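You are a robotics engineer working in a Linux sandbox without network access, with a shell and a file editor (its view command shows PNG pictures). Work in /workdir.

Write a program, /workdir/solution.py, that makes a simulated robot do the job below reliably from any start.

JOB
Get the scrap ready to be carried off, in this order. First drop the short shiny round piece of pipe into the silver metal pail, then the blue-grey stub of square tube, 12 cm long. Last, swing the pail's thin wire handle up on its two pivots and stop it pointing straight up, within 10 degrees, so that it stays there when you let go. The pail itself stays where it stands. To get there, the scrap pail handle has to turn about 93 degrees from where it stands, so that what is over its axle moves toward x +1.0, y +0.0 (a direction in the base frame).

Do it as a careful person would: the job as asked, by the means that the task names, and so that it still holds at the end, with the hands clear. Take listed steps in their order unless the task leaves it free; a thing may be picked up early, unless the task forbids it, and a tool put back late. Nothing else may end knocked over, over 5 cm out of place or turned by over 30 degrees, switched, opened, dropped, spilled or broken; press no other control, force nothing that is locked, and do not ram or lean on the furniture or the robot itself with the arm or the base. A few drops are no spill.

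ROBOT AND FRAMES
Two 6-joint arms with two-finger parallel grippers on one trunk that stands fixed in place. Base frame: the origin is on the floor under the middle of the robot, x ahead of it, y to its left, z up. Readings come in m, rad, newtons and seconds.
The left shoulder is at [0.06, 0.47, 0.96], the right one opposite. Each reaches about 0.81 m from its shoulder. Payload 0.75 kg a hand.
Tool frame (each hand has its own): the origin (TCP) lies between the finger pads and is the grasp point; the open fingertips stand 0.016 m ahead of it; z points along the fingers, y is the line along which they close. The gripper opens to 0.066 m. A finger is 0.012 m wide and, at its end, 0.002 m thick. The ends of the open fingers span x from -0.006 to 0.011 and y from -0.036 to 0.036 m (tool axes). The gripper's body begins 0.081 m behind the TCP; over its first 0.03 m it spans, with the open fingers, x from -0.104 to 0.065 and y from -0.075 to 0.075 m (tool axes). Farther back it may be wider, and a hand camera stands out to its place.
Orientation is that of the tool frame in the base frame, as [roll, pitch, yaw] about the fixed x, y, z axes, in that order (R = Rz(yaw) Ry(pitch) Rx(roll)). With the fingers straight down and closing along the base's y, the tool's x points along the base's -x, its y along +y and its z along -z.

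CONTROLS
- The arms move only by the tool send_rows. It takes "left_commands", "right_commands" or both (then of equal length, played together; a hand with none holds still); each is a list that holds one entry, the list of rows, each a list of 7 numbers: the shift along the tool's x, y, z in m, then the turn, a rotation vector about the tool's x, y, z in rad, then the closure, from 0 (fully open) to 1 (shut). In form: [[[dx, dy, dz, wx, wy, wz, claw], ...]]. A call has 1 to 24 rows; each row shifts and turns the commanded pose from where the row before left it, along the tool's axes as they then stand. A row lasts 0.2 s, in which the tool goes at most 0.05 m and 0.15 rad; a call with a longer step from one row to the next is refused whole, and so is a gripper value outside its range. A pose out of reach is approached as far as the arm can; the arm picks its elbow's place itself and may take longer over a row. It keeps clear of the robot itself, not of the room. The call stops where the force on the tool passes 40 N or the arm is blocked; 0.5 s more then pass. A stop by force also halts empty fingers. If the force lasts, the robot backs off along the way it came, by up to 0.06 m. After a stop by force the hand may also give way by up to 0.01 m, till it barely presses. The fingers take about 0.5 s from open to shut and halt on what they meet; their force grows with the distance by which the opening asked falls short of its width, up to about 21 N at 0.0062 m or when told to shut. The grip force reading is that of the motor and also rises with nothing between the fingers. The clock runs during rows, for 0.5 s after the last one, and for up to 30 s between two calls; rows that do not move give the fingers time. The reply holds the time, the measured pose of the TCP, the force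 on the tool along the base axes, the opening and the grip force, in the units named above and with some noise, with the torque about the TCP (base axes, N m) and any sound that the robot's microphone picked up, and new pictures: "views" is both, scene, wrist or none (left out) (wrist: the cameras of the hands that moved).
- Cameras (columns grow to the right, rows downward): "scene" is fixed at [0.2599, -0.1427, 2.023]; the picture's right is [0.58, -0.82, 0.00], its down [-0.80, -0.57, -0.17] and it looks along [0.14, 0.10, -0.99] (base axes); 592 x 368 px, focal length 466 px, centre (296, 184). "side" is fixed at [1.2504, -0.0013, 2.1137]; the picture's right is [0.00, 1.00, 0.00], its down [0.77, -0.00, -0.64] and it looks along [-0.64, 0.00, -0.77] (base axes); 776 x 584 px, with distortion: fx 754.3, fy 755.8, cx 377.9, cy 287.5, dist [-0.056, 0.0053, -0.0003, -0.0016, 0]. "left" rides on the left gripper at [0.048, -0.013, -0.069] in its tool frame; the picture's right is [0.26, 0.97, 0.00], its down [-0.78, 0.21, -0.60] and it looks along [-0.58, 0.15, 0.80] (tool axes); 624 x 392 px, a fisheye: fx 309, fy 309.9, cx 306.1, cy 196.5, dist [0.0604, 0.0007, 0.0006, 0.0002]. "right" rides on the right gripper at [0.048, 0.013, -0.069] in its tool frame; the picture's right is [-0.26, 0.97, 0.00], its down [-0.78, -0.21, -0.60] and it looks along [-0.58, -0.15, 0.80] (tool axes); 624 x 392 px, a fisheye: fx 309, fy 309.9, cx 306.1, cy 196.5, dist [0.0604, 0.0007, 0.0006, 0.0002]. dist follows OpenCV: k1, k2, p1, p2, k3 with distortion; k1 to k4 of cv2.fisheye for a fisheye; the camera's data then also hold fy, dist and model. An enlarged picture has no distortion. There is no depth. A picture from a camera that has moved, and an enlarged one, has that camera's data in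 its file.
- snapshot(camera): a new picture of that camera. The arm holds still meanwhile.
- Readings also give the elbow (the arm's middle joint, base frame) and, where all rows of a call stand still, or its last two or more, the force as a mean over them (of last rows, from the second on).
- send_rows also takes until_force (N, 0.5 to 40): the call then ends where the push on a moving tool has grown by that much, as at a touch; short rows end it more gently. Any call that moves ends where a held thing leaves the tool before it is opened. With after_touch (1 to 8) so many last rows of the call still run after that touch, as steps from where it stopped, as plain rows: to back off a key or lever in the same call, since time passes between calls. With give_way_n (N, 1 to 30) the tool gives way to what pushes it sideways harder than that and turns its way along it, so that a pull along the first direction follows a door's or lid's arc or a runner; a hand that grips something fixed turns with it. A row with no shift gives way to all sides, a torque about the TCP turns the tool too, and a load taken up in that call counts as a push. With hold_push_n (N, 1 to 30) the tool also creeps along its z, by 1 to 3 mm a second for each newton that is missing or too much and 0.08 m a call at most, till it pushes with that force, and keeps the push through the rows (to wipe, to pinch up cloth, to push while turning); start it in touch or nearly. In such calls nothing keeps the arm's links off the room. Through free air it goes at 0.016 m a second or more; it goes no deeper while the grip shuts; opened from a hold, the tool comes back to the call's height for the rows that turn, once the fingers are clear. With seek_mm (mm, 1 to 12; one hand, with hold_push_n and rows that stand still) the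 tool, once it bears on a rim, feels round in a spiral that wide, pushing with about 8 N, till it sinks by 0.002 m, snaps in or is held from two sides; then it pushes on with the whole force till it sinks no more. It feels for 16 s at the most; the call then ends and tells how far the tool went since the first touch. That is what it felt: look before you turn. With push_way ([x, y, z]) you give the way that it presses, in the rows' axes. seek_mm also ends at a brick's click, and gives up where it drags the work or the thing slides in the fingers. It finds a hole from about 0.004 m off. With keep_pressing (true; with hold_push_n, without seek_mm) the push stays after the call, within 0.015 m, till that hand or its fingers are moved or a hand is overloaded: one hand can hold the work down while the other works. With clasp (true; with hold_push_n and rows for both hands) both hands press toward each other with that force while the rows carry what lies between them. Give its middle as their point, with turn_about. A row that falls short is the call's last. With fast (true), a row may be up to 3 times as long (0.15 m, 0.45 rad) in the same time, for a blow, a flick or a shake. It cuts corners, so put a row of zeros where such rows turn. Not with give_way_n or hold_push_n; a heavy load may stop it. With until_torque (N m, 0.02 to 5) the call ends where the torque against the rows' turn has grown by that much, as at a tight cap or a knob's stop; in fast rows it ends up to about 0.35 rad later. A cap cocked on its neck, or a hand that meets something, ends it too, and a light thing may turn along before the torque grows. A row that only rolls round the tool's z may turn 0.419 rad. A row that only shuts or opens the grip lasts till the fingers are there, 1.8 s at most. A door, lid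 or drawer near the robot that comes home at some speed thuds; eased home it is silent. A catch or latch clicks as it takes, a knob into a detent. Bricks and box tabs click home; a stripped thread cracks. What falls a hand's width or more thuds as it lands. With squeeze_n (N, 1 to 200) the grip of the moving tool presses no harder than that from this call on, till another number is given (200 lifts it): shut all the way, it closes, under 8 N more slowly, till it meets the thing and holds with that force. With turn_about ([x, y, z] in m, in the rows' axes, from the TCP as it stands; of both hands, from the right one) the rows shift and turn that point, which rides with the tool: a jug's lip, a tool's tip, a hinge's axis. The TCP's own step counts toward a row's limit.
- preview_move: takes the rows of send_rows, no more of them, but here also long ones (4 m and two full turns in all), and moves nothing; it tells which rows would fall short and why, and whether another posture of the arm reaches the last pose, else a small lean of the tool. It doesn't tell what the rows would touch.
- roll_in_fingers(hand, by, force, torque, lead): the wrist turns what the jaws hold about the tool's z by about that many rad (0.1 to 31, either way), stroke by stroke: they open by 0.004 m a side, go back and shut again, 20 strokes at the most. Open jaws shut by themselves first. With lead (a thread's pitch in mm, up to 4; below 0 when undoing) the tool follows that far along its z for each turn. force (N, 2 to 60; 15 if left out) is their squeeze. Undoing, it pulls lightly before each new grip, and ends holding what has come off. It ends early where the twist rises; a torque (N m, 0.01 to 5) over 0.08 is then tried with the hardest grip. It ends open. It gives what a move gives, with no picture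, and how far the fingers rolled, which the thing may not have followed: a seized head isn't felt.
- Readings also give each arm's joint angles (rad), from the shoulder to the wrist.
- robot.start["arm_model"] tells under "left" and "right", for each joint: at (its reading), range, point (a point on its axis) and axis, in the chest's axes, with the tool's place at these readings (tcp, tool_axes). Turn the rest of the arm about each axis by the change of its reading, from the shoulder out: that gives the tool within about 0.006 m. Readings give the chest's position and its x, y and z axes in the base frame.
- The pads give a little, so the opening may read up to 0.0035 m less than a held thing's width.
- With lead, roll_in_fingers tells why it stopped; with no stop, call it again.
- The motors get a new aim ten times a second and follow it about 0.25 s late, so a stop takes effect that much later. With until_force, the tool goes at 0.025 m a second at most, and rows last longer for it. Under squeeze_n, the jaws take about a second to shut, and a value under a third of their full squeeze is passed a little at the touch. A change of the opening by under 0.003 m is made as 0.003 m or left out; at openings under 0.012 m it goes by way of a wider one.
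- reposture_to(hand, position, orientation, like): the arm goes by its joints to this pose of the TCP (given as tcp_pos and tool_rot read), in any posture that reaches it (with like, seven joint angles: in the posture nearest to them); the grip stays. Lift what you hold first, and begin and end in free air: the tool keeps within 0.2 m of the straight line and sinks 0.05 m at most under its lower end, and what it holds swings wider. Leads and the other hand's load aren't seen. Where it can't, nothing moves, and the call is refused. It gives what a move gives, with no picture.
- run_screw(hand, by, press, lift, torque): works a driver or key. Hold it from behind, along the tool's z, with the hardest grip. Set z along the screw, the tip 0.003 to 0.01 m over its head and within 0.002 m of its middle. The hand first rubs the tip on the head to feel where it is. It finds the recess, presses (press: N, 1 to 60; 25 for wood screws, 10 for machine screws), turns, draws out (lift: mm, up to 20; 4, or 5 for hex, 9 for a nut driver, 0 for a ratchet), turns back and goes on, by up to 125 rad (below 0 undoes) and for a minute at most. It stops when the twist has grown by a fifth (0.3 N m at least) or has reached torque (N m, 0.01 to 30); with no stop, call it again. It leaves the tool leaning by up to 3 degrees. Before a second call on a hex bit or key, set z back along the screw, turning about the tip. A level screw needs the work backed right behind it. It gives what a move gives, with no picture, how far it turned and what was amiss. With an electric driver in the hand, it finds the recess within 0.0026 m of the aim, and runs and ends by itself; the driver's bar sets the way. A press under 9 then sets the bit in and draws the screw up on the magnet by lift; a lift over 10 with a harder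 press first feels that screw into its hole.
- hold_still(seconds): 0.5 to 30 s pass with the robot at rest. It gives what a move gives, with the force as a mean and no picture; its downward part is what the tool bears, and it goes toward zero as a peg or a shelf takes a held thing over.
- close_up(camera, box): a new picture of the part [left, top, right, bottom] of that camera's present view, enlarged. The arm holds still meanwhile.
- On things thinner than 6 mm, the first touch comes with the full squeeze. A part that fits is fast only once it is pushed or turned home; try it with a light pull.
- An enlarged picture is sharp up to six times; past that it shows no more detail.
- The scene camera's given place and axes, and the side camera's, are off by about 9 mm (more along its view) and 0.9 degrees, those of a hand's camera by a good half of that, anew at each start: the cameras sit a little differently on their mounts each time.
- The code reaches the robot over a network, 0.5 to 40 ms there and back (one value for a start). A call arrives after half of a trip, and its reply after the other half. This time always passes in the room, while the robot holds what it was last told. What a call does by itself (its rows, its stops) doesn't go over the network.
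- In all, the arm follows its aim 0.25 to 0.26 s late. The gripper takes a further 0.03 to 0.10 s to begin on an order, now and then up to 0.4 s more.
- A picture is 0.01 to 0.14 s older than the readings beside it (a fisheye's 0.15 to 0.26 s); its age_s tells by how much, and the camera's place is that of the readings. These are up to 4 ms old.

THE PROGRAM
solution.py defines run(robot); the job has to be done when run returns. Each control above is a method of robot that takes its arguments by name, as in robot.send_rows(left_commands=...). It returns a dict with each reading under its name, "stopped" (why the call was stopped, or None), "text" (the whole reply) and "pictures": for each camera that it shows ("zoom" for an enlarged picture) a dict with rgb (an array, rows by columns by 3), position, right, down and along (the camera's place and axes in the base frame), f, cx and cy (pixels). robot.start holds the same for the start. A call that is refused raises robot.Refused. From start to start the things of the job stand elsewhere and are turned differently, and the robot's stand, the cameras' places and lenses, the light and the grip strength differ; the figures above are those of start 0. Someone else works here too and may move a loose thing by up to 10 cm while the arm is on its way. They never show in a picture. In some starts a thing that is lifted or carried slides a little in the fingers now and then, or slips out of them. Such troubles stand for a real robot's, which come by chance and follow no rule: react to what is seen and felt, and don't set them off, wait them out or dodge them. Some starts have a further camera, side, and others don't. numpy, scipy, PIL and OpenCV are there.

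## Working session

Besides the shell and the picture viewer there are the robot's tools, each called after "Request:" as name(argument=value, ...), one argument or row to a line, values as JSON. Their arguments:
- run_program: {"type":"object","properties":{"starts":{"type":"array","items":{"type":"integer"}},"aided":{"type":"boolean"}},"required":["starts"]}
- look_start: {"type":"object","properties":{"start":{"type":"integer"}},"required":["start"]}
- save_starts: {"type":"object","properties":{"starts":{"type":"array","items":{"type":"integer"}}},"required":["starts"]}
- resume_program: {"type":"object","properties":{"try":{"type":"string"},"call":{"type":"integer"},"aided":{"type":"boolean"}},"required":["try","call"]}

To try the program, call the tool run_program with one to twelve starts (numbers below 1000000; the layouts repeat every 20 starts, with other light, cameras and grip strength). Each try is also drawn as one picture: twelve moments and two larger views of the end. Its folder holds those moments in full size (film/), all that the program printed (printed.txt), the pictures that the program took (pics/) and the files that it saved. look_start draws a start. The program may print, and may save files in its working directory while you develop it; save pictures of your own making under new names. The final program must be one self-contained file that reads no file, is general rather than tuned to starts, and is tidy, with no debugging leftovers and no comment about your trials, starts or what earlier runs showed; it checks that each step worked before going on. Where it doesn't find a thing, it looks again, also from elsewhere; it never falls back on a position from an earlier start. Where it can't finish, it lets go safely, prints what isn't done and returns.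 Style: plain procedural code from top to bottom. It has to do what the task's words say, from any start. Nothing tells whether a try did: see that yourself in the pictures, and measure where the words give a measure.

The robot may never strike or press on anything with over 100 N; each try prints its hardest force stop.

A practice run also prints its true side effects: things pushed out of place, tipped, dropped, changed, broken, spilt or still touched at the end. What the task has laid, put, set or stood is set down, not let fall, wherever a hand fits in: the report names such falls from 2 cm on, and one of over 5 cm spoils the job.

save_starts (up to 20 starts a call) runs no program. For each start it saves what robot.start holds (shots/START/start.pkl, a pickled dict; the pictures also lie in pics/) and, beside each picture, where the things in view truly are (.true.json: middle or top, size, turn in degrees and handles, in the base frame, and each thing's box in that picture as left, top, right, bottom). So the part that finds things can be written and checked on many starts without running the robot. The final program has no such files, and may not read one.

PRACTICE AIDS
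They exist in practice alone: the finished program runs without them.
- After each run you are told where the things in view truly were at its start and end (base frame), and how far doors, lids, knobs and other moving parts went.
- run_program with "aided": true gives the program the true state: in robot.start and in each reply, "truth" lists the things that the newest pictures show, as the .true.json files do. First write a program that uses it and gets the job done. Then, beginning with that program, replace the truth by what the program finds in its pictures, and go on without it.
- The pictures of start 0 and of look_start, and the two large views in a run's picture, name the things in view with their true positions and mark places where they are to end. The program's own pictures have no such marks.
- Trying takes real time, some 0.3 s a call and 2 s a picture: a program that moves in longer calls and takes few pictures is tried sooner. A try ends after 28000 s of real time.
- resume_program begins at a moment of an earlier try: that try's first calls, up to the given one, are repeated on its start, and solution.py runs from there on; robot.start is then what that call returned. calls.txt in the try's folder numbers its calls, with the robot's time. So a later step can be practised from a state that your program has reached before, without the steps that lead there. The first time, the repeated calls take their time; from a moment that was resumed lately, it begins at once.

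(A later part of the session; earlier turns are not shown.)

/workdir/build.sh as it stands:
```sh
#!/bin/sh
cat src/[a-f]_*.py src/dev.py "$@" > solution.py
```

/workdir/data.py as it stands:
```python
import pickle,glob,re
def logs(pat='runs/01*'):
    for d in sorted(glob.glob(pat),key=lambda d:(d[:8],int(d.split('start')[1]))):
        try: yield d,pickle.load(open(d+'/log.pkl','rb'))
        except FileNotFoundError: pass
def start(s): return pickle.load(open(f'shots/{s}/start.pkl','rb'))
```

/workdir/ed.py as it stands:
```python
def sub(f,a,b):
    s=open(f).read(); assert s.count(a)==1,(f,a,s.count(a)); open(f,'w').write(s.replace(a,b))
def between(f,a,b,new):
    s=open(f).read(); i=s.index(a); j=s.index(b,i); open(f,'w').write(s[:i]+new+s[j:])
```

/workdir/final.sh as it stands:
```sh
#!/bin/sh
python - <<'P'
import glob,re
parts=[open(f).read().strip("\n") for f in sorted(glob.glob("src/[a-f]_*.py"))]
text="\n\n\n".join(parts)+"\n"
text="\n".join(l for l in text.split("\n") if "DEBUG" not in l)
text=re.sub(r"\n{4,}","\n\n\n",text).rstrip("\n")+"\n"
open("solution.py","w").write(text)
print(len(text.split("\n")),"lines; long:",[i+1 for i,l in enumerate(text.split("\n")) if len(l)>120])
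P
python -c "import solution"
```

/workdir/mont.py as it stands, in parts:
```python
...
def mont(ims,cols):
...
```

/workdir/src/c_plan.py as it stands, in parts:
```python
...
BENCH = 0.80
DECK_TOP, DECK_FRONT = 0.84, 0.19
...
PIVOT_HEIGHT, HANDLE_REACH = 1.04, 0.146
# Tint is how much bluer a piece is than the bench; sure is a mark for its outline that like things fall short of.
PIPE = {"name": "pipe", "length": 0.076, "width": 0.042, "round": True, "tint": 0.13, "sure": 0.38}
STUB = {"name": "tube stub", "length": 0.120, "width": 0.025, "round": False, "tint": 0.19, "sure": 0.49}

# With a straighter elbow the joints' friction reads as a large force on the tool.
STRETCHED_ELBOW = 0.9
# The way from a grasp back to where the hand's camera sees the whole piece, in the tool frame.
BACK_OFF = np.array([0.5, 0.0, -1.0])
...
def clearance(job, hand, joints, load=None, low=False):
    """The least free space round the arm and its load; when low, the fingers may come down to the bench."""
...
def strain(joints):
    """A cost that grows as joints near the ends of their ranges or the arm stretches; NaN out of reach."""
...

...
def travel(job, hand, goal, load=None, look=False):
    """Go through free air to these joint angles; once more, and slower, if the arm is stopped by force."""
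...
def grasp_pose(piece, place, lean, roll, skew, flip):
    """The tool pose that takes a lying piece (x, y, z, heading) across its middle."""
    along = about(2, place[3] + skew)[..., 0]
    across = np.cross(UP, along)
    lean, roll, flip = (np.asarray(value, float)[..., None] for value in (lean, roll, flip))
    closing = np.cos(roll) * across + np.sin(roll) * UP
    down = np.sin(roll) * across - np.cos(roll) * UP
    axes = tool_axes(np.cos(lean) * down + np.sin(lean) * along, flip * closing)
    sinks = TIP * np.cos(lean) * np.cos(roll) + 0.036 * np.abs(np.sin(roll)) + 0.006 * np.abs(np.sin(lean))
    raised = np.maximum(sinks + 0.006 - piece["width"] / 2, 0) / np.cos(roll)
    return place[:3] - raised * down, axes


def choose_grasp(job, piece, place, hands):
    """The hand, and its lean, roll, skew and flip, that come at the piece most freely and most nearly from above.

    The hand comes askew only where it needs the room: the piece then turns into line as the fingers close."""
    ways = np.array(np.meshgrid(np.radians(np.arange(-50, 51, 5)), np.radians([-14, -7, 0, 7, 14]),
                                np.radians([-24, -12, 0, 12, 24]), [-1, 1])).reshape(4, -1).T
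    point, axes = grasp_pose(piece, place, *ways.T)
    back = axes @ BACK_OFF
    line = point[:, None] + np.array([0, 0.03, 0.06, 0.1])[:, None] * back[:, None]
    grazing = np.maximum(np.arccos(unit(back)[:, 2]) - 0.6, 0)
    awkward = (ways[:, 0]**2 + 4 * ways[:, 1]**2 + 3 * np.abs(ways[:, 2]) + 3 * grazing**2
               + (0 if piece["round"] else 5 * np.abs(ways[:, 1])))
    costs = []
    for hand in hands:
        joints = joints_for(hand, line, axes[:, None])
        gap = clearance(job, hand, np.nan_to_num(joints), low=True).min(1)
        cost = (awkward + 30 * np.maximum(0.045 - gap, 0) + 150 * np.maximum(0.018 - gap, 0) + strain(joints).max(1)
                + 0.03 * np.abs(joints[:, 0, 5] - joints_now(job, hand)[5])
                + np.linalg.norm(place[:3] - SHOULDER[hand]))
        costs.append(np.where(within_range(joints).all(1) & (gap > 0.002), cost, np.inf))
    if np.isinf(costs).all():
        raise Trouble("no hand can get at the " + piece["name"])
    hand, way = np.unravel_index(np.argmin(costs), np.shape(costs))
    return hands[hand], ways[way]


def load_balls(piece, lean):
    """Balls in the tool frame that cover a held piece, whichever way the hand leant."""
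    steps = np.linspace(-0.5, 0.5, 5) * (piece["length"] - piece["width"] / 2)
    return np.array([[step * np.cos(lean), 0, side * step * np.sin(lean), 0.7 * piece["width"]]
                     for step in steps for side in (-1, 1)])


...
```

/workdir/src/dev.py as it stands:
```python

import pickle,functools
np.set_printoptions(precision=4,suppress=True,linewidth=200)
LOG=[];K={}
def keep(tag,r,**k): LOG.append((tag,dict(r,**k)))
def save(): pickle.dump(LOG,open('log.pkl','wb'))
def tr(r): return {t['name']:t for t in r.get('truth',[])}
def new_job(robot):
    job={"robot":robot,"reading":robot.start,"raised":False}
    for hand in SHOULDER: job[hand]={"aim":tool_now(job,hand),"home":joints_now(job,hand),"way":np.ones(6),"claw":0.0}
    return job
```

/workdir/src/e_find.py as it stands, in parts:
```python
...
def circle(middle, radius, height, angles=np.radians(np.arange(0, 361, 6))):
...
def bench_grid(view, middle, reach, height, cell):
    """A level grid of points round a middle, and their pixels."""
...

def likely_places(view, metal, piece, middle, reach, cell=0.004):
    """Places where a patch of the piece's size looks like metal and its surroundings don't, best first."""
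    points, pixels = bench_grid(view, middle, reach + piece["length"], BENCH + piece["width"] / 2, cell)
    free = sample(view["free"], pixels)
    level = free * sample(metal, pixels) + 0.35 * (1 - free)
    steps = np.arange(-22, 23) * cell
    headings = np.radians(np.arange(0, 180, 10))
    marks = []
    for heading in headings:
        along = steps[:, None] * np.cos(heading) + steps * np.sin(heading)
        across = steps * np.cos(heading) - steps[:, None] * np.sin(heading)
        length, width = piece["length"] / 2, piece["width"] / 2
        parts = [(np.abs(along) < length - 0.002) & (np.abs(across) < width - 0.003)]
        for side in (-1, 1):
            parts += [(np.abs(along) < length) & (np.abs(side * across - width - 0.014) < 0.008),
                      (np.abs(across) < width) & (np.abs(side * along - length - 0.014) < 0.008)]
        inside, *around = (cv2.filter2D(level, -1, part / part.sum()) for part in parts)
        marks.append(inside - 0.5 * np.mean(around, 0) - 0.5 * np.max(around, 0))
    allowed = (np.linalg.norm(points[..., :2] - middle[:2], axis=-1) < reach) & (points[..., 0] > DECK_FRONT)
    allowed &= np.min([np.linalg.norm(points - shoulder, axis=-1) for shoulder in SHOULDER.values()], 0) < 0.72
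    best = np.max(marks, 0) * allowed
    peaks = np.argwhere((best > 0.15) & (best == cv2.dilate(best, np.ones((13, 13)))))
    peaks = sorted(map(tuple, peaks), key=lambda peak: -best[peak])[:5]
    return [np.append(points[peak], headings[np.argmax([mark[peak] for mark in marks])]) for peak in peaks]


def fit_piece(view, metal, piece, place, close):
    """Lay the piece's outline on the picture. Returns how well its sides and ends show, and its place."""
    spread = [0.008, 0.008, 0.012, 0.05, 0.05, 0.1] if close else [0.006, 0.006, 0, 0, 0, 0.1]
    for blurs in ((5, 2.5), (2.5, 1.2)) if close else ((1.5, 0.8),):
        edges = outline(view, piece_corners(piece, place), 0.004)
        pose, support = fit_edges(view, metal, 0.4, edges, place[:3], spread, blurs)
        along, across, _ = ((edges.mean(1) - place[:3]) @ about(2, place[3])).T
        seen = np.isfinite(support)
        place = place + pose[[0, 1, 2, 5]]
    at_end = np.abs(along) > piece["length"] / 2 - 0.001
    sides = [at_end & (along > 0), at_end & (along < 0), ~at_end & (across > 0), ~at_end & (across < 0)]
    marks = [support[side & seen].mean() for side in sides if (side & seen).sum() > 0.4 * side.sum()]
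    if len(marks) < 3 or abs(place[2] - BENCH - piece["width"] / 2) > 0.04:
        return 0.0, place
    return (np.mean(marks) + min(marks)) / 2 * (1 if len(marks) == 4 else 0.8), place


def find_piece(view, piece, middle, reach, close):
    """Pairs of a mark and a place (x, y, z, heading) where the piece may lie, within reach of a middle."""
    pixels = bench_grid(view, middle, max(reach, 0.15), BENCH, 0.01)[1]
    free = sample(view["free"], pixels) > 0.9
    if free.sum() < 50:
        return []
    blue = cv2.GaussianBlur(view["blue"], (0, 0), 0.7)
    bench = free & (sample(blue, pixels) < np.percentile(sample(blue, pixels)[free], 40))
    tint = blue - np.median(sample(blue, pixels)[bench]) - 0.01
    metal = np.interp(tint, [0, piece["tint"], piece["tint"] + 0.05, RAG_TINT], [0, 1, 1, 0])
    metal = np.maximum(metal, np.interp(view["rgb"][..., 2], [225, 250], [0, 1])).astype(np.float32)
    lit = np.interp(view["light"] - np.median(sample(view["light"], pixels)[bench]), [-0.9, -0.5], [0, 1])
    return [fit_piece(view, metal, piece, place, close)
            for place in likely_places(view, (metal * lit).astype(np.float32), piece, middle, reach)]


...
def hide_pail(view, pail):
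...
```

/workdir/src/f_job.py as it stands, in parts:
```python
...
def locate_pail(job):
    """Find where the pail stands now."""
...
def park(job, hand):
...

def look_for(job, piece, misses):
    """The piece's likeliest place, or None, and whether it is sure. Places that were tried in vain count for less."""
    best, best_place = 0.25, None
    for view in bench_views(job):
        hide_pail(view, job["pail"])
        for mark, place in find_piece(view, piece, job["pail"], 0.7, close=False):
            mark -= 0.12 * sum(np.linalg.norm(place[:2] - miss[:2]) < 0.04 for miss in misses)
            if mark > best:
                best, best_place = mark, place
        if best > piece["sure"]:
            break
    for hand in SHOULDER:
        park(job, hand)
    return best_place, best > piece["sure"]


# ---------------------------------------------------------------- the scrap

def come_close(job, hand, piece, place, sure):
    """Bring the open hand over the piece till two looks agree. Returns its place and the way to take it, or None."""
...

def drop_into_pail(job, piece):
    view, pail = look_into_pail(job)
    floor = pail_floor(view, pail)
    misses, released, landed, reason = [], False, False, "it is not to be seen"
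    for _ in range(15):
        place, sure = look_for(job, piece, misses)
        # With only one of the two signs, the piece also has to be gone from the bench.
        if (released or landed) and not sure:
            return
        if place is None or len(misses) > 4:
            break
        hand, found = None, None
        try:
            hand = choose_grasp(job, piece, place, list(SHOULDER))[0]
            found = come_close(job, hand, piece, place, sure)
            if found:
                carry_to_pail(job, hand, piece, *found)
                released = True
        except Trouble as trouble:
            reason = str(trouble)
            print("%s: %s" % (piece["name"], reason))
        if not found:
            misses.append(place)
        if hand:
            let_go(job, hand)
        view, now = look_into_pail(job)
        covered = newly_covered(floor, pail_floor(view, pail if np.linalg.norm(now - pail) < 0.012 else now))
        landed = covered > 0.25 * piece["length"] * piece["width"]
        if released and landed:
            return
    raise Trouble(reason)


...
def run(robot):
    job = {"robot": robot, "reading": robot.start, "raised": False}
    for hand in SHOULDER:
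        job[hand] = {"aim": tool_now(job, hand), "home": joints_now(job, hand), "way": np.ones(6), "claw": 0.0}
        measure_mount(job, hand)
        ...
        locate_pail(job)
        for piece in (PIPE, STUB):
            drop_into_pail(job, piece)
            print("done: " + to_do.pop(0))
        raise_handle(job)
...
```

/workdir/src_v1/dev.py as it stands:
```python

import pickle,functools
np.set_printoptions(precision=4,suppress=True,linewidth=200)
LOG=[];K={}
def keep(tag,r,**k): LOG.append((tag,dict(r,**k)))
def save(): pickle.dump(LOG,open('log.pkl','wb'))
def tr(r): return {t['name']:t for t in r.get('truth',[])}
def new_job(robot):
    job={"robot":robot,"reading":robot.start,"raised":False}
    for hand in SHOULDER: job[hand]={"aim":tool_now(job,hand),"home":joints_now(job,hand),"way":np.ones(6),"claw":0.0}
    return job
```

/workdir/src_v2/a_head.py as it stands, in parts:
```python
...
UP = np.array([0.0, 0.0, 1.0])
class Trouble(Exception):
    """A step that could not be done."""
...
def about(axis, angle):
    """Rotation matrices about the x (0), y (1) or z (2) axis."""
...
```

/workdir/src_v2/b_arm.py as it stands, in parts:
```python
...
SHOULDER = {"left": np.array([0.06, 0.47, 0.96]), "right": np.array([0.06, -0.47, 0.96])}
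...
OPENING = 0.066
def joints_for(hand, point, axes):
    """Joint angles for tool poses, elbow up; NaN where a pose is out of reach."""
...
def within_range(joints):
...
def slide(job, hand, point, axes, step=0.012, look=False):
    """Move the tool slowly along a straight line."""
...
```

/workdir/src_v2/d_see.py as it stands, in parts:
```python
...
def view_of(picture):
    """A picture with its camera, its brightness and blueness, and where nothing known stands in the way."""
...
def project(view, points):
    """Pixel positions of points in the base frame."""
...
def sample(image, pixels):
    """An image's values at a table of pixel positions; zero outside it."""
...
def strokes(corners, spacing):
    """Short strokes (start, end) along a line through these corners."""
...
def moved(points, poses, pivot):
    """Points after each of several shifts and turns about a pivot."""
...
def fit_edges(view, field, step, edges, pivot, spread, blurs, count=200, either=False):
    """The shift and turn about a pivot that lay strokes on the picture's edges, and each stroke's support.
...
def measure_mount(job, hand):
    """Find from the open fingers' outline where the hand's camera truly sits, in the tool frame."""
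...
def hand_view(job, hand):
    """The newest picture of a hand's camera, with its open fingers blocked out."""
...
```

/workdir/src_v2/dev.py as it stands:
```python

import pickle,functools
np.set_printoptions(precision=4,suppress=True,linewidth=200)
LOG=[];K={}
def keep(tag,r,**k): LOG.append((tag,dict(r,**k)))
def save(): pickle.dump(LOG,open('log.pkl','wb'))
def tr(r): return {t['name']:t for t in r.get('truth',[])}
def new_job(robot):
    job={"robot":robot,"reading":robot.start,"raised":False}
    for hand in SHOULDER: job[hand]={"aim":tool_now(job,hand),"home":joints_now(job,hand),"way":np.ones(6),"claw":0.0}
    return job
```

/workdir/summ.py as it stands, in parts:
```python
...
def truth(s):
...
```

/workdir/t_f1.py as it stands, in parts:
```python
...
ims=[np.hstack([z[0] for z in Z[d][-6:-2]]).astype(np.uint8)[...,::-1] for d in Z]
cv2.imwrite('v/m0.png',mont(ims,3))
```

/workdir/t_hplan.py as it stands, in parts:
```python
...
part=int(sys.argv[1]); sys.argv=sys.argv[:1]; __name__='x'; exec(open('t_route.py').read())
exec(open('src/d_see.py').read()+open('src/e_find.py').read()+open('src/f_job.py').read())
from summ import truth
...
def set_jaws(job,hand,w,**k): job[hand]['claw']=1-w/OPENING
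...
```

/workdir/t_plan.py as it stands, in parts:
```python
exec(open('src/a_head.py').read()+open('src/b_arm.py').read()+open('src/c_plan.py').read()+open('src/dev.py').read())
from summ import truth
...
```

```bash
cd /workdir && ls runs/027_start70013/pics | grep -v json | head -40 | tr '\n' ' '; head -24 runs/027_start70013/calls.txt | tr '\n' ';'; cat mont.py; cat devlib.py; python - <<'E'
import json,glob
f=sorted(glob.glob('runs/027_start70013/pics/*left*.json'))[-1]; print(f,open(f).read()[:700])
E
```

```text
000_left.png 000_right.png 000_scene.png 000_side.png 001_scene.png 002_zoom.png 003_scene.png 004_left.png 006_left.png 011_scene.png 017_zoom.png 018_scene.png 019_side.png 020_left.png 021_left.png 023_left.png 026_zoom.png 027_scene.png 028_side.png 029_left.png 030_left.png 032_scene.png 034_right.png 036_right.png 037_scene.png 040_right.png 041_scene.png 044_right.png 045_scene.png 049_left.png 051_left.png 054_zoom.png 055_scene.png 056_side.png 057_left.png 058_left.png 060_scene.png 062_right.png 063_right.png 065_scene.png 1 0.2 s snapshot;2 0.4 s close_up;3 0.5 s snapshot;4 6.8 s send_rows;5 9.0 s send_rows;6 11.2 s send_rows;7 12.9 s send_rows;8 14.4 s send_rows;9 14.4 s snapshot;10 16.9 s send_rows;11 17.9 s send_rows;12 19.8 s send_rows;13 24.7 s send_rows;14 24.7 s close_up;15 24.9 s snapshot;16 25.5 s snapshot;17 26.9 s send_rows;18 33.1 s send_rows;19 35.2 s send_rows;20 40.2 s send_rows;21 40.2 s close_up;22 40.3 s snapshot;23 40.9 s snapshot;24 42.4 s send_rows;import pickle,sys,cv2,numpy as np
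def mont(ims,cols):
    h=max(i.shape[0] for i in ims);w=max(i.shape[1] for i in ims)
    rows=(len(ims)+cols-1)//cols
    M=np.zeros((rows*h,cols*w,3),np.uint8)
    for k,i in enumerate(ims):
        M[k//cols*h:k//cols*h+i.shape[0],k%cols*w:k%cols*w+i.shape[1]]=i
    return M
if __name__=='__main__':
    cam=sys.argv[1];out=sys.argv[2]
    ims=[]
    for s in sys.argv[3:]:
        st=pickle.load(open(f'shots/{s}/start.pkl','rb'))
        if cam in st['pictures']:
            im=st['pictures'][cam]['rgb'][...,::-1].copy();cv2.putText(im,s,(5,20),0,0.7,(0,255,255),2);ims.append(im)
    cv2.imwrite(out,mont(ims,3))
import os
exec(''.join(open('src/'+f).read() for f in sorted(os.listdir('src')) if f[1]=='_' and f[0]<'z')+open('src/dev.py').read())
from data import *; from mont import mont
import time
def draw(view,edges,col=(0,255,255),im=None,k=1,sup=None):
    if im is None: im=cv2.resize(view['rgb'][...,::-1],None,fx=k,fy=k,interpolation=cv2.INTER_CUBIC)
    for i,(a,b) in enumerate(project(view,edges)):
        if max(abs(a).max(),abs(b).max())>3000: continue
        c=col if sup is None or sup[i]>.2 else (0,0,255)
        m=(a+b)/2
        cv2.circle(im,tuple(np.round((m*k-.5)*16).astype(int)),14,c,-1,cv2.LINE_AA,4)
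    return im
def pose_of(r,h): return np.array(r[h+'_tcp_pos']),Rotation.from_euler('xyz',r[h+'_tool_rot']).as_matrix()
runs/027_start70013/pics/138_left.json {"position": [0.3425, 0.1973, 1.1544], "right": [-0.2593, 0.9658, -0.0075], "down": [0.7721, 0.212, 0.5992], "along": [0.5802, 0.1496, -0.8006], "f": 309.0, "cx": 306.1, "cy": 196.5, "fy": 309.9, "dist": [0.0604, 0.0007, 0.0006, 0.0002], "model": "fisheye", "age_s": 0.192}
```

View /workdir/runs/027_start70013/film.png

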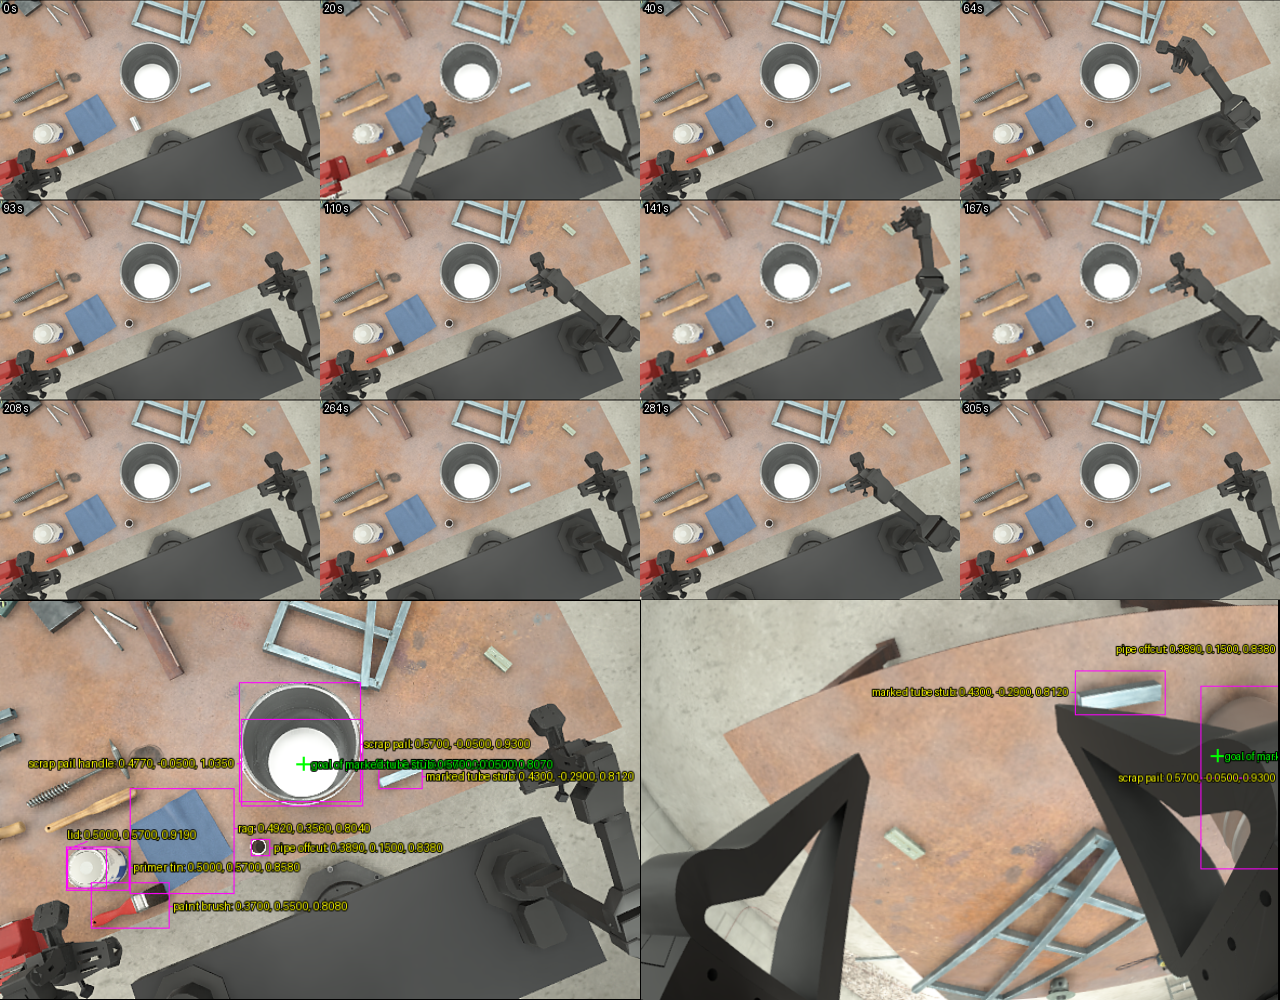

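```bash
cd /workdir && cat > t_s0.py <<'E'
from devlib import *
import json
def load(f):
    d=json.load(open(f[:-4]+'.json')); d={k:(np.array(v) if isinstance(v,list) else v) for k,v in d.items()}
    d['rgb']=cv2.imread(f)[...,::-1].copy(); return view_of(d)
if __name__=='__main__':
  ims=[]
  for n in ('018_scene','019_side','020_left','021_left','023_left','030_left'):
    v=load('runs/027_start70013/pics/%s.png'%n); c=project(v,np.array([.389,.15,.838])); r=max(20,int(v['f']*.075/np.linalg.norm(v['position']-[.389,.15,.838])))
    M=np.array([[150/r,0,150-c[0]*150/r],[0,150/r,150-c[1]*150/r]])
    im=cv2.warpAffine(v['rgb'][...,::-1],M,(300,300),flags=cv2.INTER_CUBIC); cv2.putText(im,n,(4,16),0,.5,(0,255,255),1); ims.append(im); print(n,c.round(),v['position'])
  cv2.imwrite('v/m0.png',mont(ims,3))
E
python t_s0.py
```

```text
018_scene [241. 228.] [ 0.3313 -0.0072  2.0446]
019_side [442. 281.] [ 0.6328 -0.635   1.763 ]
020_left [74. 64.] [0.2504 0.4616 1.2275]
021_left [199. 149.] [0.3643 0.279  0.9772]
023_left [213. 146.] [0.3492 0.308  1.0202]
030_left [249.  27.] [0.3436 0.1973 1.1557]
```

View /workdir/v/m0.png

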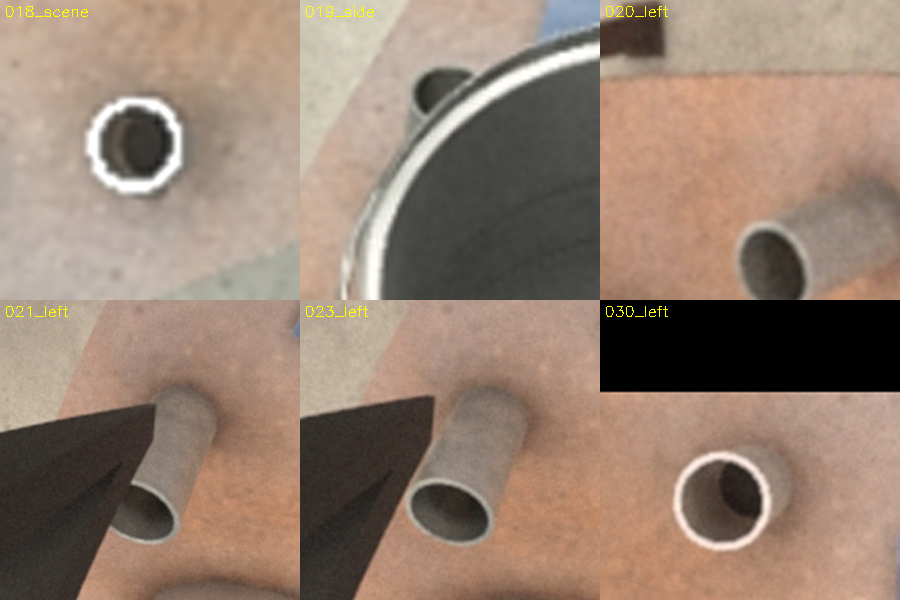

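```bash
cd /workdir && rm -rf src_v2 && cp -r src src_v2 && python - <<'E'
from ed import sub,between
f='src/c_plan.py'
between(f,'# Tint is how much bluer','# With a straighter elbow','''# Tint is how much bluer a piece is than the bench; sure is a mark for its outline that like things fall short of.
PIPE = {"name": "pipe", "length": 0.076, "width": 0.042, "round": True, "on_end": False, "tint": 0.13, "sure": 0.38}
STUB = {"name": "stub", "length": 0.120, "width": 0.025, "round": False, "on_end": False, "tint": 0.19, "sure": 0.49}
# A pipe that falls may land on end. Its place is then half a width under its top.
PIPE_ON_END = dict(PIPE, on_end=True, bore=0.0356)

''')
sub(f,'''    """The tool pose that takes a lying piece (x, y, z, heading) across its middle."""''','''    """The tool pose that takes a piece across its width at a place (x, y, z, heading)."""''')
sub(f,'''    ways = np.array(np.meshgrid(np.radians(np.arange(-50, 51, 5)), np.radians([-14, -7, 0, 7, 14]),
                                np.radians([-24, -12, 0, 12, 24]), [-1, 1])).reshape(4, -1).T
''','''    rolls, skews = ([0], range(0, 180, 10)) if piece["on_end"] else ([-14, -7, 0, 7, 14], [-24, -12, 0, 12, 24])
    ways = np.array(np.meshgrid(*map(np.radians, (range(-50, 51, 5), rolls, skews)), [-1, 1])).reshape(4, -1).T
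''')
sub(f,'''    awkward = (ways[:, 0]**2 + 4 * ways[:, 1]**2 + 3 * np.abs(ways[:, 2]) + 3 * grazing**2
               + (0 if piece["round"] else 5 * np.abs(ways[:, 1])))
''','''    awkward = (ways[:, 0]**2 + 4 * ways[:, 1]**2 + 3 * grazing**2 + (0 if piece["round"] else 5 * np.abs(ways[:, 1]))
               + (0 if piece["on_end"] else 3 * np.abs(ways[:, 2])))
''')
sub(f,'''    return np.array([[step * np.cos(lean), 0, side * step * np.sin(lean), 0.7 * piece["width"]]
''','''    if piece["on_end"]:
        steps, lean = steps + (piece["length"] - piece["width"]) / 2, np.pi / 2 - lean
    return np.array([[side * step * np.cos(lean), 0, step * np.sin(lean), 0.7 * piece["width"]]
''')
f='src/e_find.py'
sub(f,'''def likely_places(''','''def best_cells(points, marks, middle, reach):
    """The cells of a grid at which the marks peak, near a middle and where the arms reach, best first."""
    allowed = (np.linalg.norm(points[..., :2] - middle[:2], axis=-1) < reach) & (points[..., 0] > DECK_FRONT)
    allowed &= np.min([np.linalg.norm(points - shoulder, axis=-1) for shoulder in SHOULDER.values()], 0) < 0.72
    marks = marks * allowed
    peaks = np.argwhere((marks > 0.15) & (marks == cv2.dilate(marks, np.ones((13, 13)))))
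    return sorted(map(tuple, peaks), key=lambda peak: -marks[peak])[:5]


def likely_places(''')
between(f,'''    allowed = (np.linalg.norm(points[..., :2] - middle[:2], axis=-1) < reach) & (points[..., 0] > DECK_FRONT)
    allowed &= np.min([np.linalg.norm(points - shoulder, axis=-1) for shoulder in SHOULDER.values()], 0) < 0.72
    best =''','def fit_piece','''    return [np.append(points[peak], headings[np.argmax([mark[peak] for mark in marks])])
            for peak in best_cells(points, np.max(marks, 0), middle, reach)]


''')
sub(f,'''def find_piece(view, piece, middle, reach, close):
    """Pairs of a mark and a place (x, y, z, heading) where the piece may lie, within reach of a middle."""
''','''def likely_bores(view, piece, middle, reach, cell=0.003):
    """Places at the height of an upended pipe's top where a dark disc has light all round it, best first."""
    points, pixels = bench_grid(view, middle, reach + piece["width"], BENCH + piece["length"], cell)
    level = sample(view["light"] * view["free"], pixels)
    steps = np.arange(-10, 11) * cell
    out, sector = np.hypot(steps[:, None], steps), np.degrees(np.arctan2(steps[:, None], steps)) % 360 // 60
    parts = [out < 0.4 * piece["bore"]] + [(np.abs(out - piece["width"] / 2) < 0.004) & (sector == k) for k in range(6)]
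    inside, *around = (cv2.filter2D(level, -1, part / part.sum()) for part in parts)
    seen = cv2.erode(sample(view["free"], pixels), parts[0].astype(np.uint8)) > 0.9
    return [points[peak] for peak in best_cells(points, (np.sort(around, 0)[1] - inside) * seen, middle, reach)]


def fit_bore(view, piece, top, close):
    """Lay the bore of an upended pipe on the picture. Returns how well it shows all round, and the pipe's place."""
    spread = [0.006, 0.006, 0.012, 0.05, 0.05, 0] if close else [0.004, 0.004, 0, 0, 0, 0]
    edges = strokes(circle(top, piece["bore"] / 2, top[2]), 0.004)
    pose, support = fit_edges(view, view["light"], 0.3, edges, top, spread, (5, 2.5, 1.2) if close else (1.5, 0.8))
    marks = [np.nanmean(side) for side in support.reshape(6, -1) if np.isfinite(side).sum() > 4]
    place = np.append(top + pose[:3] - piece["width"] / 2 * UP, 0)
    return ((np.mean(marks) + min(marks)) / 2 * len(marks) / 6 if len(marks) > 3 else 0.0), place


def find_piece(view, piece, middle, reach, close):
    """Pairs of a mark and a place (x, y, z, heading) where the piece may be, within reach of a middle."""
    if piece["on_end"]:
        return [fit_bore(view, piece, top, close) for top in likely_bores(view, piece, middle, reach)]
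''')
E
cat > t_s1.py <<'E'
from t_s0 import *
import glob
from summ import truth
pail=np.array([.57,-.05]); T=np.array([.389,.15,.855])
for f in sorted(glob.glob('runs/027_start70013/pics/*.png'))[11:45]:
    if 'zoom' in f or 'right' in f: continue
    v=load(f); hide_pail(v,pail); t0=time.time()
    r=sorted(find_piece(v,PIPE_ON_END,pail,.7,False),key=lambda x:-x[0]); dt=time.time()-t0
    s=' '.join('%.2f%s'%(m,'*' if np.linalg.norm(p[:2]-T[:2])<.04 else '') for m,p in r)
    if 'left' in f:
        v=load(f); c=sorted(find_piece(v,PIPE_ON_END,T,.13,True),key=lambda x:-x[0]); s+=' | close '+' '.join('%.2f %s'%(m,((p[:3]-T)*1000).round()) for m,p in c[:2])
    print(f[-13:],s,'t%.1f'%dt)
E
cat > t_s2.py <<'E'
from t_s0 import *
from summ import truth
out=[]
for s in range(60):
    st=start(s); T=truth(s); pail=np.array(T['scrap pail']['centre'][:2]); job=new_job(type('R',(),{'start':st}))
    for c in st['pictures']:
        v=view_of(st['pictures'][c]) if c in('scene','side') else hand_view(job,c)
        hide_pail(v,pail)
        for m,p in find_piece(v,PIPE_ON_END,pail,.7,False): out.append((m,s,c,(p[:2]-pail).round(2)))
for o in sorted(out,key=lambda o:-o[0])[:14]: print('%.2f'%o[0],*o[1:])
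E
export OMP_NUM_THREADS=1; python t_s2.py > s2.txt 2>&1 & python t_s1.py; wait; cat s2.txt
```

```text
018_scene.png 0.74* 0.24 0.22 0.20 0.18 t0.3
/019_side.png 0.33 0.32 0.26 0.21 0.16 t0.3
/020_left.png 0.60 0.19 0.16 0.11 0.09 | close 0.68 [40. 32. -8.] 0.30 [-49. -37. -16.] t0.3
/021_left.png 0.14* 0.10 0.09 0.06* | close 0.25 [ 1. 11.  9.] 0.13 [83. 94. 23.] t0.2
/023_left.png 0.63* 0.24 0.12* 0.07 0.07 | close 0.69 [11. -1. -3.] 0.11 [-30.  13.  -9.] t0.3
027_scene.png 0.74* 0.24 0.23 0.21 0.16 t0.2
/028_side.png 0.33 0.32 0.27 0.25 0.15 t0.3
/029_left.png 0.58 0.20 0.18 0.17 0.12 | close 0.67 [39. 33. -7.] 0.31 [-49. -37. -16.] t0.3
/030_left.png 0.72* 0.22 0.11 0.09 0.06 | close 0.74 [20. -3. -7.] t0.3
032_scene.png 0.74* 0.48 0.41 0.29 0.24 t0.2
037_scene.png 0.74* 0.44 0.39 0.33 0.24 t0.2
041_scene.png 0.74* 0.28 0.24 0.22 0.21 t0.2
045_scene.png 0.74* 0.49 0.24 0.19 0.19 t0.2
/049_left.png 0.15* 0.13 0.12 0.06* | close 0.25 [ 1. 11. 10.] 0.15 [86. 93. 18.] t0.2
/051_left.png 0.64* 0.23 0.13 0.13* 0.12 | close 0.69 [12. -1. -3.] 0.17 [-28.   6. -19.] t0.3
055_scene.png 0.74* 0.32 0.27 0.24 0.17 t0.2
/056_side.png 0.33 0.32 0.26 0.19 0.15 t0.3
/057_left.png 0.56 0.40 0.19 0.17 0.08 | close 0.66 [40. 33. -8.] 0.29 [-48. -38. -17.] t0.3
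/058_left.png 0.72* 0.16 0.16 0.12 0.04 | close 0.74 [20. -4. -7.] t0.3
060_scene.png 0.74* 0.49 0.38 0.35 0.24 t0.2
065_scene.png 0.74* 0.42 0.36 0.26 0.24 t0.2
069_scene.png 0.74* 0.29 0.24 0.17 0.17 t0.2
073_scene.png 0.74* 0.51 0.24 0.21 0.20 t0.2
0.54 2 scene [-0.34  0.58]
0.53 39 side [-0.18  0.03]
0.53 53 side [-0.34  0.21]
0.50 30 side [-0.28 -0.09]
0.48 33 side [0.05 0.31]
0.48 10 side [-0.29 -0.12]
0.46 42 side [-0.32  0.1 ]
0.46 6 side [-0.12  0.23]
0.46 4 side [ 0.24 -0.31]
0.46 25 side [-0.08  0.42]
0.45 12 scene [-0.25 -0.65]
0.45 13 left [0.05 0.55]
0.44 50 side [0.03 0.18]
0.43 47 scene [-0.39 -0.57]
```

```bash
cd /workdir && python - <<'E'
from ed import sub,between
f='src/e_find.py'
between(f,'def fit_bore(','def find_piece','''def fit_bore(view, piece, top, close):
    """Lay an upended pipe's bore on the picture. Returns how well it and its thin rim show, and the pipe's place."""
    spread = [0.006, 0.006, 0.012, 0.05, 0.05, 0] if close else [0.004, 0.004, 0, 0, 0, 0]
    light = np.log(view["rgb"][..., 2].astype(np.float32) + 15)
    edges = strokes(circle(top, piece["bore"] / 2, top[2]), 0.004)
    pose, support = fit_edges(view, light, 0.3, edges, top, spread, (5, 2.5, 1.2) if close else (1.5, 0.8))
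    rings = [circle(top, piece["width"] / 2 + out, top[2])[1:] for out in (-0.002, -0.001, 0, 0.005)]
    *on, outside = sample(light, project(view, moved(np.array(rings), pose, top)))
    support = np.minimum(support, (np.max(on, 0) - outside) / 0.2 + 0.1)
    marks = [np.nanmean(side) for side in support.reshape(6, -1) if np.isfinite(side).sum() > 4]
    place = np.append(top + pose[:3] - piece["width"] / 2 * UP, 0)
    return ((np.mean(marks) + min(marks)) / 2 * len(marks) / 6 if len(marks) > 3 else 0.0), place


''')
f='src/f_job.py'
between(f,'def look_for(','# ---------------------------------------------------------------- the scrap','''def look_for(job, forms, misses):
    """The piece's likeliest form and place, or None, and whether it is sure. Places tried in vain count for less."""
    best, best_piece, best_place = 0.25, forms[0], None
    for view, piece in ((view, piece) for view in bench_views(job) for piece in forms):
        hide_pail(view, job["pail"])
        for mark, place in find_piece(view, piece, job["pail"], 0.7, close=False):
            mark -= 0.12 * sum(tried is piece and np.linalg.norm(place[:2] - at[:2]) < 0.04 for tried, at in misses)
            if mark > best:
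                best, best_piece, best_place = mark, piece, place
        if best > piece["sure"]:
            break
    for hand in SHOULDER:
        park(job, hand)
    return best_piece, best_place, best > best_piece["sure"]


''')
sub(f,'def drop_into_pail(job, piece):','def drop_into_pail(job, forms):')
sub(f,'place, sure = look_for(job, piece, misses)','piece, place, sure = look_for(job, forms, misses)')
sub(f,'misses.append(place)','misses.append((piece, place))')
sub(f,'''        if not found:
            misses.append((piece, place))
''','''        if not found:
            misses.append((piece, place))
''')
sub(f,'''        for piece in (PIPE, STUB):
            drop_into_pail(job, piece)
''','''        for forms in ([PIPE, PIPE_ON_END], [STUB]):
            drop_into_pail(job, forms)
''')
sub(f,'''        if place is None or len(misses) > 4:
            break
        hand, found = None, None
''','''        if place is None or len(misses) > 4:
            break
        hand, found, reason = None, None, "it is not to be seen"
''')
E
export OMP_NUM_THREADS=1; python t_s2.py > s2.txt 2>&1 & python t_s1.py | cut -c1-100 | head -17; wait; head -6 s2.txt
```

```text
018_scene.png 0.74* -0.21 -0.26 -0.46 -0.64 t0.3
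/019_side.png -0.17 -0.18 -0.35 -0.37 -0.57 t0.3
/020_left.png 0.56 -0.44 -0.49 -0.55 -0.60 | close 0.62 [ 41.  30. -11.] -0.41 [-49. -36. -16.] t0.3
/021_left.png 0.01* -0.34* -0.76 -0.77 | close 0.21 [ 1. 11.  9.] -0.73 [-22.  17.  -5.] t0.2
/023_left.png 0.62* -0.38 -0.54 -0.96* -1.07 | close 0.69 [11. -1. -3.] -0.90 [-30.  18.   0.] t0.3
027_scene.png 0.74* -0.19 -0.26 -0.34 -0.63 t0.2
/028_side.png -0.17 -0.19 -0.34 -0.37 -0.47 t0.3
/029_left.png 0.53 -0.44 -0.48 -0.54 -1.02 | close 0.56 [40. 32. -9.] -0.45 [-48. -37. -16.] t0.3
/030_left.png 0.74* -0.11 -0.14 -0.32 -0.37 | close 0.76 [20. -3. -7.] t0.3
032_scene.png 0.75* -0.04 -0.25 -1.09 -1.14 t0.2
037_scene.png 0.74* -0.14 -0.26 -0.52 -0.90 t0.3
041_scene.png 0.74* -0.20 -0.25 -0.26 -0.47 t0.2
045_scene.png 0.74* -0.03 -0.06 -0.30 -0.31 t0.2
/049_left.png 0.01* -0.35* -0.70 -0.74 | close 0.18 [ 2. 11. 10.] -0.66 [88. 92. 16.] t0.2
/051_left.png 0.63* -0.45 -0.56 -0.94* -1.03 | close 0.69 [12. -1. -3.] -0.92 [-28.   5. -19.] t0.3
055_scene.png 0.74* -0.26 -0.45 -0.55 -0.58 t0.2
/056_side.png -0.17 -0.21 -0.35 -0.37 -0.55 t0.4
0.11 10 left [-0.13  0.29]
0.08 30 left [-0.13  0.29]
0.08 25 right [-0.15 -0.32]
0.07 50 left [-0.13  0.29]
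0.06 39 right [-0.15 -0.37]
0.04 19 right [-0.15 -0.37]
```

```bash
cd /workdir && python - <<'E'
from ed import sub,between
f='src/f_job.py'
between(f,'    for view, piece in ((view, piece)','    for hand in SHOULDER:\n        park(job, hand)\n    return best_piece','''    for view in bench_views(job):
        hide_pail(view, job["pail"])
        for piece in forms:
            for mark, place in find_piece(view, piece, job["pail"], 0.7, close=False):
                mark -= 0.12 * sum(form is piece and np.linalg.norm(place[:2] - at[:2]) < 0.04 for form, at in misses)
                if mark > best:
                    best, best_piece, best_place = mark, piece, place
        if best > best_piece["sure"]:
            break
''')
sub(f,'''    misses, released, landed, reason = [], False, False, "it is not to be seen"
''','''    misses, released, landed = [], False, False
''')
sub(f,'''        hand, found, reason = None, None, "it is not to be seen"
''','''        hand, found = None, None
''')
sub(f,'''            reason = str(trouble)
            print("%s: %s" % (piece["name"], reason))
''','''            print("%s: %s" % (piece["name"], trouble))
''')
sub(f,'''        if released and landed:
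            return
    raise Trouble(reason)
''','''        if released and landed:
            return
    raise Trouble("the %s could not be found and taken" % forms[0]["name"])
''')
sub(f,'''def drop_into_pail(job, forms):
''','''def drop_into_pail(job, forms):
    """Find a piece, in any of its forms, and drop it into the pail; after a slip, find it anew."""
''')
E
cat > e15.py <<'E'

import inspect
_src=open(__file__).read() if '__file__' in globals() else None
def stand_up(robot):
    global choose_grasp
    job=new_job(robot); [measure_mount(job,h) for h in SHOULDER]; locate_pail(job)
    piece,place,sure=look_for(job,[PIPE],[])
    real=choose_grasp
    def forced(job,piece,place,hands):
        best=None
        for lean in (-.8,.8,-.7,.7):
            for flip in (-1,1):
                w=np.array([lean,0,0,flip]); p,A=grasp_pose(piece,place,*w)
                J=joints_for('left',p+np.array([0,.05,.1])[:,None]*(A@BACK_OFF),np.array([A]*3))
                if within_range(J).all():
                    g=min(clearance(job,'left',J,low=True).min(),.03)-.02*strain(J).max()-.01*(A@BACK_OFF)[2]*-1
                    if best is None or g>best[0]: best=g,w
        if best is None or best[0]<.012: raise Trouble('no slant grasp')
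        return 'left',best[1]
    choose_grasp=forced
    try: place,w=come_close(job,'left',piece,place,sure)
    finally: choose_grasp=real
    p,A=grasp_pose(piece,place,*w); slide(job,'left',p,A); set_jaws(job,'left',0); slide(job,'left',p+.07*UP,A)
    a=A.T@about(2,place[3])[:,0]; a=a*np.sign(a[2]); load=load_balls(piece,w[0])
    R0=Rotation.align_vectors([-UP],[a])[0].as_matrix()
    rng=np.random.default_rng(int(abs(robot.start['pictures']['scene']['position'][0])*1e4))
    for _ in range(3000):
        ang,r=np.radians(rng.uniform(85,165)),rng.uniform(.165,.27); B=about(2,rng.uniform(0,7))@R0
        t=np.r_[job['pail']+r*np.array([np.cos(ang),np.sin(ang)]),place[2]+.017]+B@A.T@(p-place[:3])
        J=joints_for('left',np.array([t+.05*UP,t,t-.08*B[:,2]]),np.array([B]*3))
        if t[0]>job['pail'][0]-.21 and t[1]<job['pail'][1]+.23 and within_range(J).all() and strain(J).max()<.05 and clearance(job,'left',J,low=True).min()>.015: break
    travel(job,'left',J[0],load); slide(job,'left',t+.001*UP,B,step=.008); set_jaws(job,'left',OPENING)
    slide(job,'left',t-.08*B[:,2],B); park(job,'left'); print('stood at',(t[:2]-job['pail']).round(3),'r %.3f'%r)
    return job
def run(robot):
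    job=stand_up(robot); drop_into_pail(job,[PIPE,PIPE_ON_END]); print('in')
E
./final.sh
```

```text
1043 lines; long: []
```

Request:
resume_program(
  try="027_start70013",
  call=13,
)

```text
start 70013: the program crashed; ended at 25 s after 0 calls; force stops 0; side effects: none; picture: runs/028_start70013/film.png
truly, at the start (base frame, m): pipe offcut middle [0.377, 0.124, 0.821], turned 4.0 degrees; scrap pail middle [0.57, -0.05, 0.93], turned -90.0 degrees; marked tube stub middle [0.43, -0.29, 0.812], turned -90.0 degrees; scrap pail handle middle [0.477, -0.05, 1.035], turned to 93.0 degrees (shut 93.0, open -93.0); lid middle [0.5, 0.57, 0.919], turned -90.0 degrees; paint brush middle [0.37, 0.55, 0.808], turned -88.0 degrees; primer tin middle [0.5, 0.57, 0.858], turned -90.0 degrees; rag middle [0.492, 0.356, 0.804], its own corners [[0.367, 0.447, 0.802], [0.403, 0.231, 0.804], [0.618, 0.269, 0.803], [0.584, 0.479, 0.803]], 100% lying open
truly, at the end (base frame, m): pipe offcut middle [0.389, 0.15, 0.838], turned 6.0 degrees; scrap pail middle [0.57, -0.05, 0.93], turned -90.0 degrees; marked tube stub middle [0.43, -0.29, 0.812], turned -90.0 degrees; scrap pail handle middle [0.477, -0.05, 1.035], turned to 93.0 degrees (shut 93.0, open -93.0); lid middle [0.5, 0.57, 0.919], turned -90.0 degrees; paint brush middle [0.37, 0.55, 0.808], turned -88.0 degrees; primer tin middle [0.5, 0.57, 0.858], turned -90.0 degrees; rag middle [0.492, 0.356, 0.804], its own corners [[0.367, 0.447, 0.802], [0.403, 0.231, 0.804], [0.618, 0.269, 0.803], [0.584, 0.479, 0.803]], 100% lying open
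truly, parts that move: scrap pail handle turns from 93 (shut) to -93 (open) degrees: 93 at the start, 93 to 93 on the way, 93 at the end
Traceback (most recent call last):
  File "solution.py", line 1027, in run
    measure_mount(job, hand)
    ~~~~~~~~~~~~~^^^^^^^^^^^
  File "solution.py", line 458, in measure_mount
    view = view_of(job["reading"]["pictures"][hand])
                   ~~~~~~~~~~~~~~~~~~~~~~~~~~^^^^^^
KeyError: 'left'
```

```bash
cd /workdir && cat > e16.py <<'E'

_job=run
def run(robot):
    robot.start['pictures']={c:robot.snapshot(camera=c)['pictures'][c] for c in ('scene','side','left','right')}
    _job(robot)
E
./build.sh trace.py e16.py
```

```text
(no output)
```

Request:
resume_program(
  try="027_start70013",
  call=13,
)

```text
start 70013: the program ran to its end; ended at 155 s after 67 calls; force stops 0; side effects: none; picture: runs/029_start70013/film.png
truly, at the start (base frame, m): pipe offcut middle [0.377, 0.124, 0.821], turned 4.0 degrees; scrap pail middle [0.57, -0.05, 0.93], turned -90.0 degrees; marked tube stub middle [0.43, -0.29, 0.812], turned -90.0 degrees; scrap pail handle middle [0.477, -0.05, 1.035], turned to 93.0 degrees (shut 93.0, open -93.0); lid middle [0.5, 0.57, 0.919], turned -90.0 degrees; paint brush middle [0.37, 0.55, 0.808], turned -88.0 degrees; primer tin middle [0.5, 0.57, 0.858], turned -90.0 degrees; rag middle [0.492, 0.356, 0.804], its own corners [[0.367, 0.447, 0.802], [0.403, 0.231, 0.804], [0.618, 0.269, 0.803], [0.584, 0.479, 0.803]], 100% lying open
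truly, at the end (base frame, m): pipe offcut middle [0.524, -0.013, 0.825], turned 130.0 degrees; scrap pail middle [0.57, -0.05, 0.93], turned -90.0 degrees; marked tube stub middle [0.604, -0.041, 0.816], turned -158.0 degrees; scrap pail handle middle [0.567, -0.05, 1.133], turned to 1.3 degrees (shut 93.0, open -93.0); lid middle [0.5, 0.57, 0.919], turned -90.0 degrees; paint brush middle [0.37, 0.55, 0.808], turned -88.0 degrees; primer tin middle [0.5, 0.57, 0.858], turned -90.0 degrees; rag middle [0.492, 0.356, 0.804], its own corners [[0.367, 0.447, 0.802], [0.403, 0.231, 0.804], [0.618, 0.269, 0.803], [0.584, 0.479, 0.803]], 100% lying open
truly, parts that move: scrap pail handle turns from 93 (shut) to -93 (open) degrees: 93 at the start, 1.3 to 93 on the way, 1.3 at the end
    pipe far 0.74 [391 150 855] 0
    pipe close 0.72 [400 146 854] 0
    pipe close 0.69 [393 143 855] 0
    left shut 0.0413 t 36 F [-12.8, 13.6, 0.6]
    STOP (left hand): the held thing left the tool; the commanded p at [0.394 0.147 0.924]
pipe: the left arm stopped: stopped in row 4 (left hand): the held thing left the tool; the commanded pose is now the measured one
    floor -8 mm2
    pipe far 0.76 [400 153 855] 0
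    pipe close 0.75 [405 150 857] 0
    pipe close 0.74 [401 148 856] 0
    left shut 0.0415 t 58 F [-8.6, 6.9, 0.9]
    floor 3496 mm2
done: drop the pipe into the pail
    stub far 0.60 [ 432 -299  812] 89
    stub close 0.58 [ 428 -282  816] 88
    stub close 0.59 [ 428 -286  813] 88
    right shut 0.0243 t 89 F [-1.0, -0.7, 6.6]
    floor 3836 mm2
done: drop the tube stub into the pail
    right shut 0.0040 t 129 F [-4.0, -9.6, 0.6]
    pinched at 139.6
    yaw 15
    right shut 0.0025 t 137 F [-6.3, -12.1, 0.0]
    angle -0.4 0.80
    angle -0.4 0.91
done: stand the handle upright
    Fmax 30
```

```bash
cd /workdir && sed -i '/^import inspect/d;/^_src=/d' e15.py && ./build.sh e15.py trace.py
```

```text
(no output)
```

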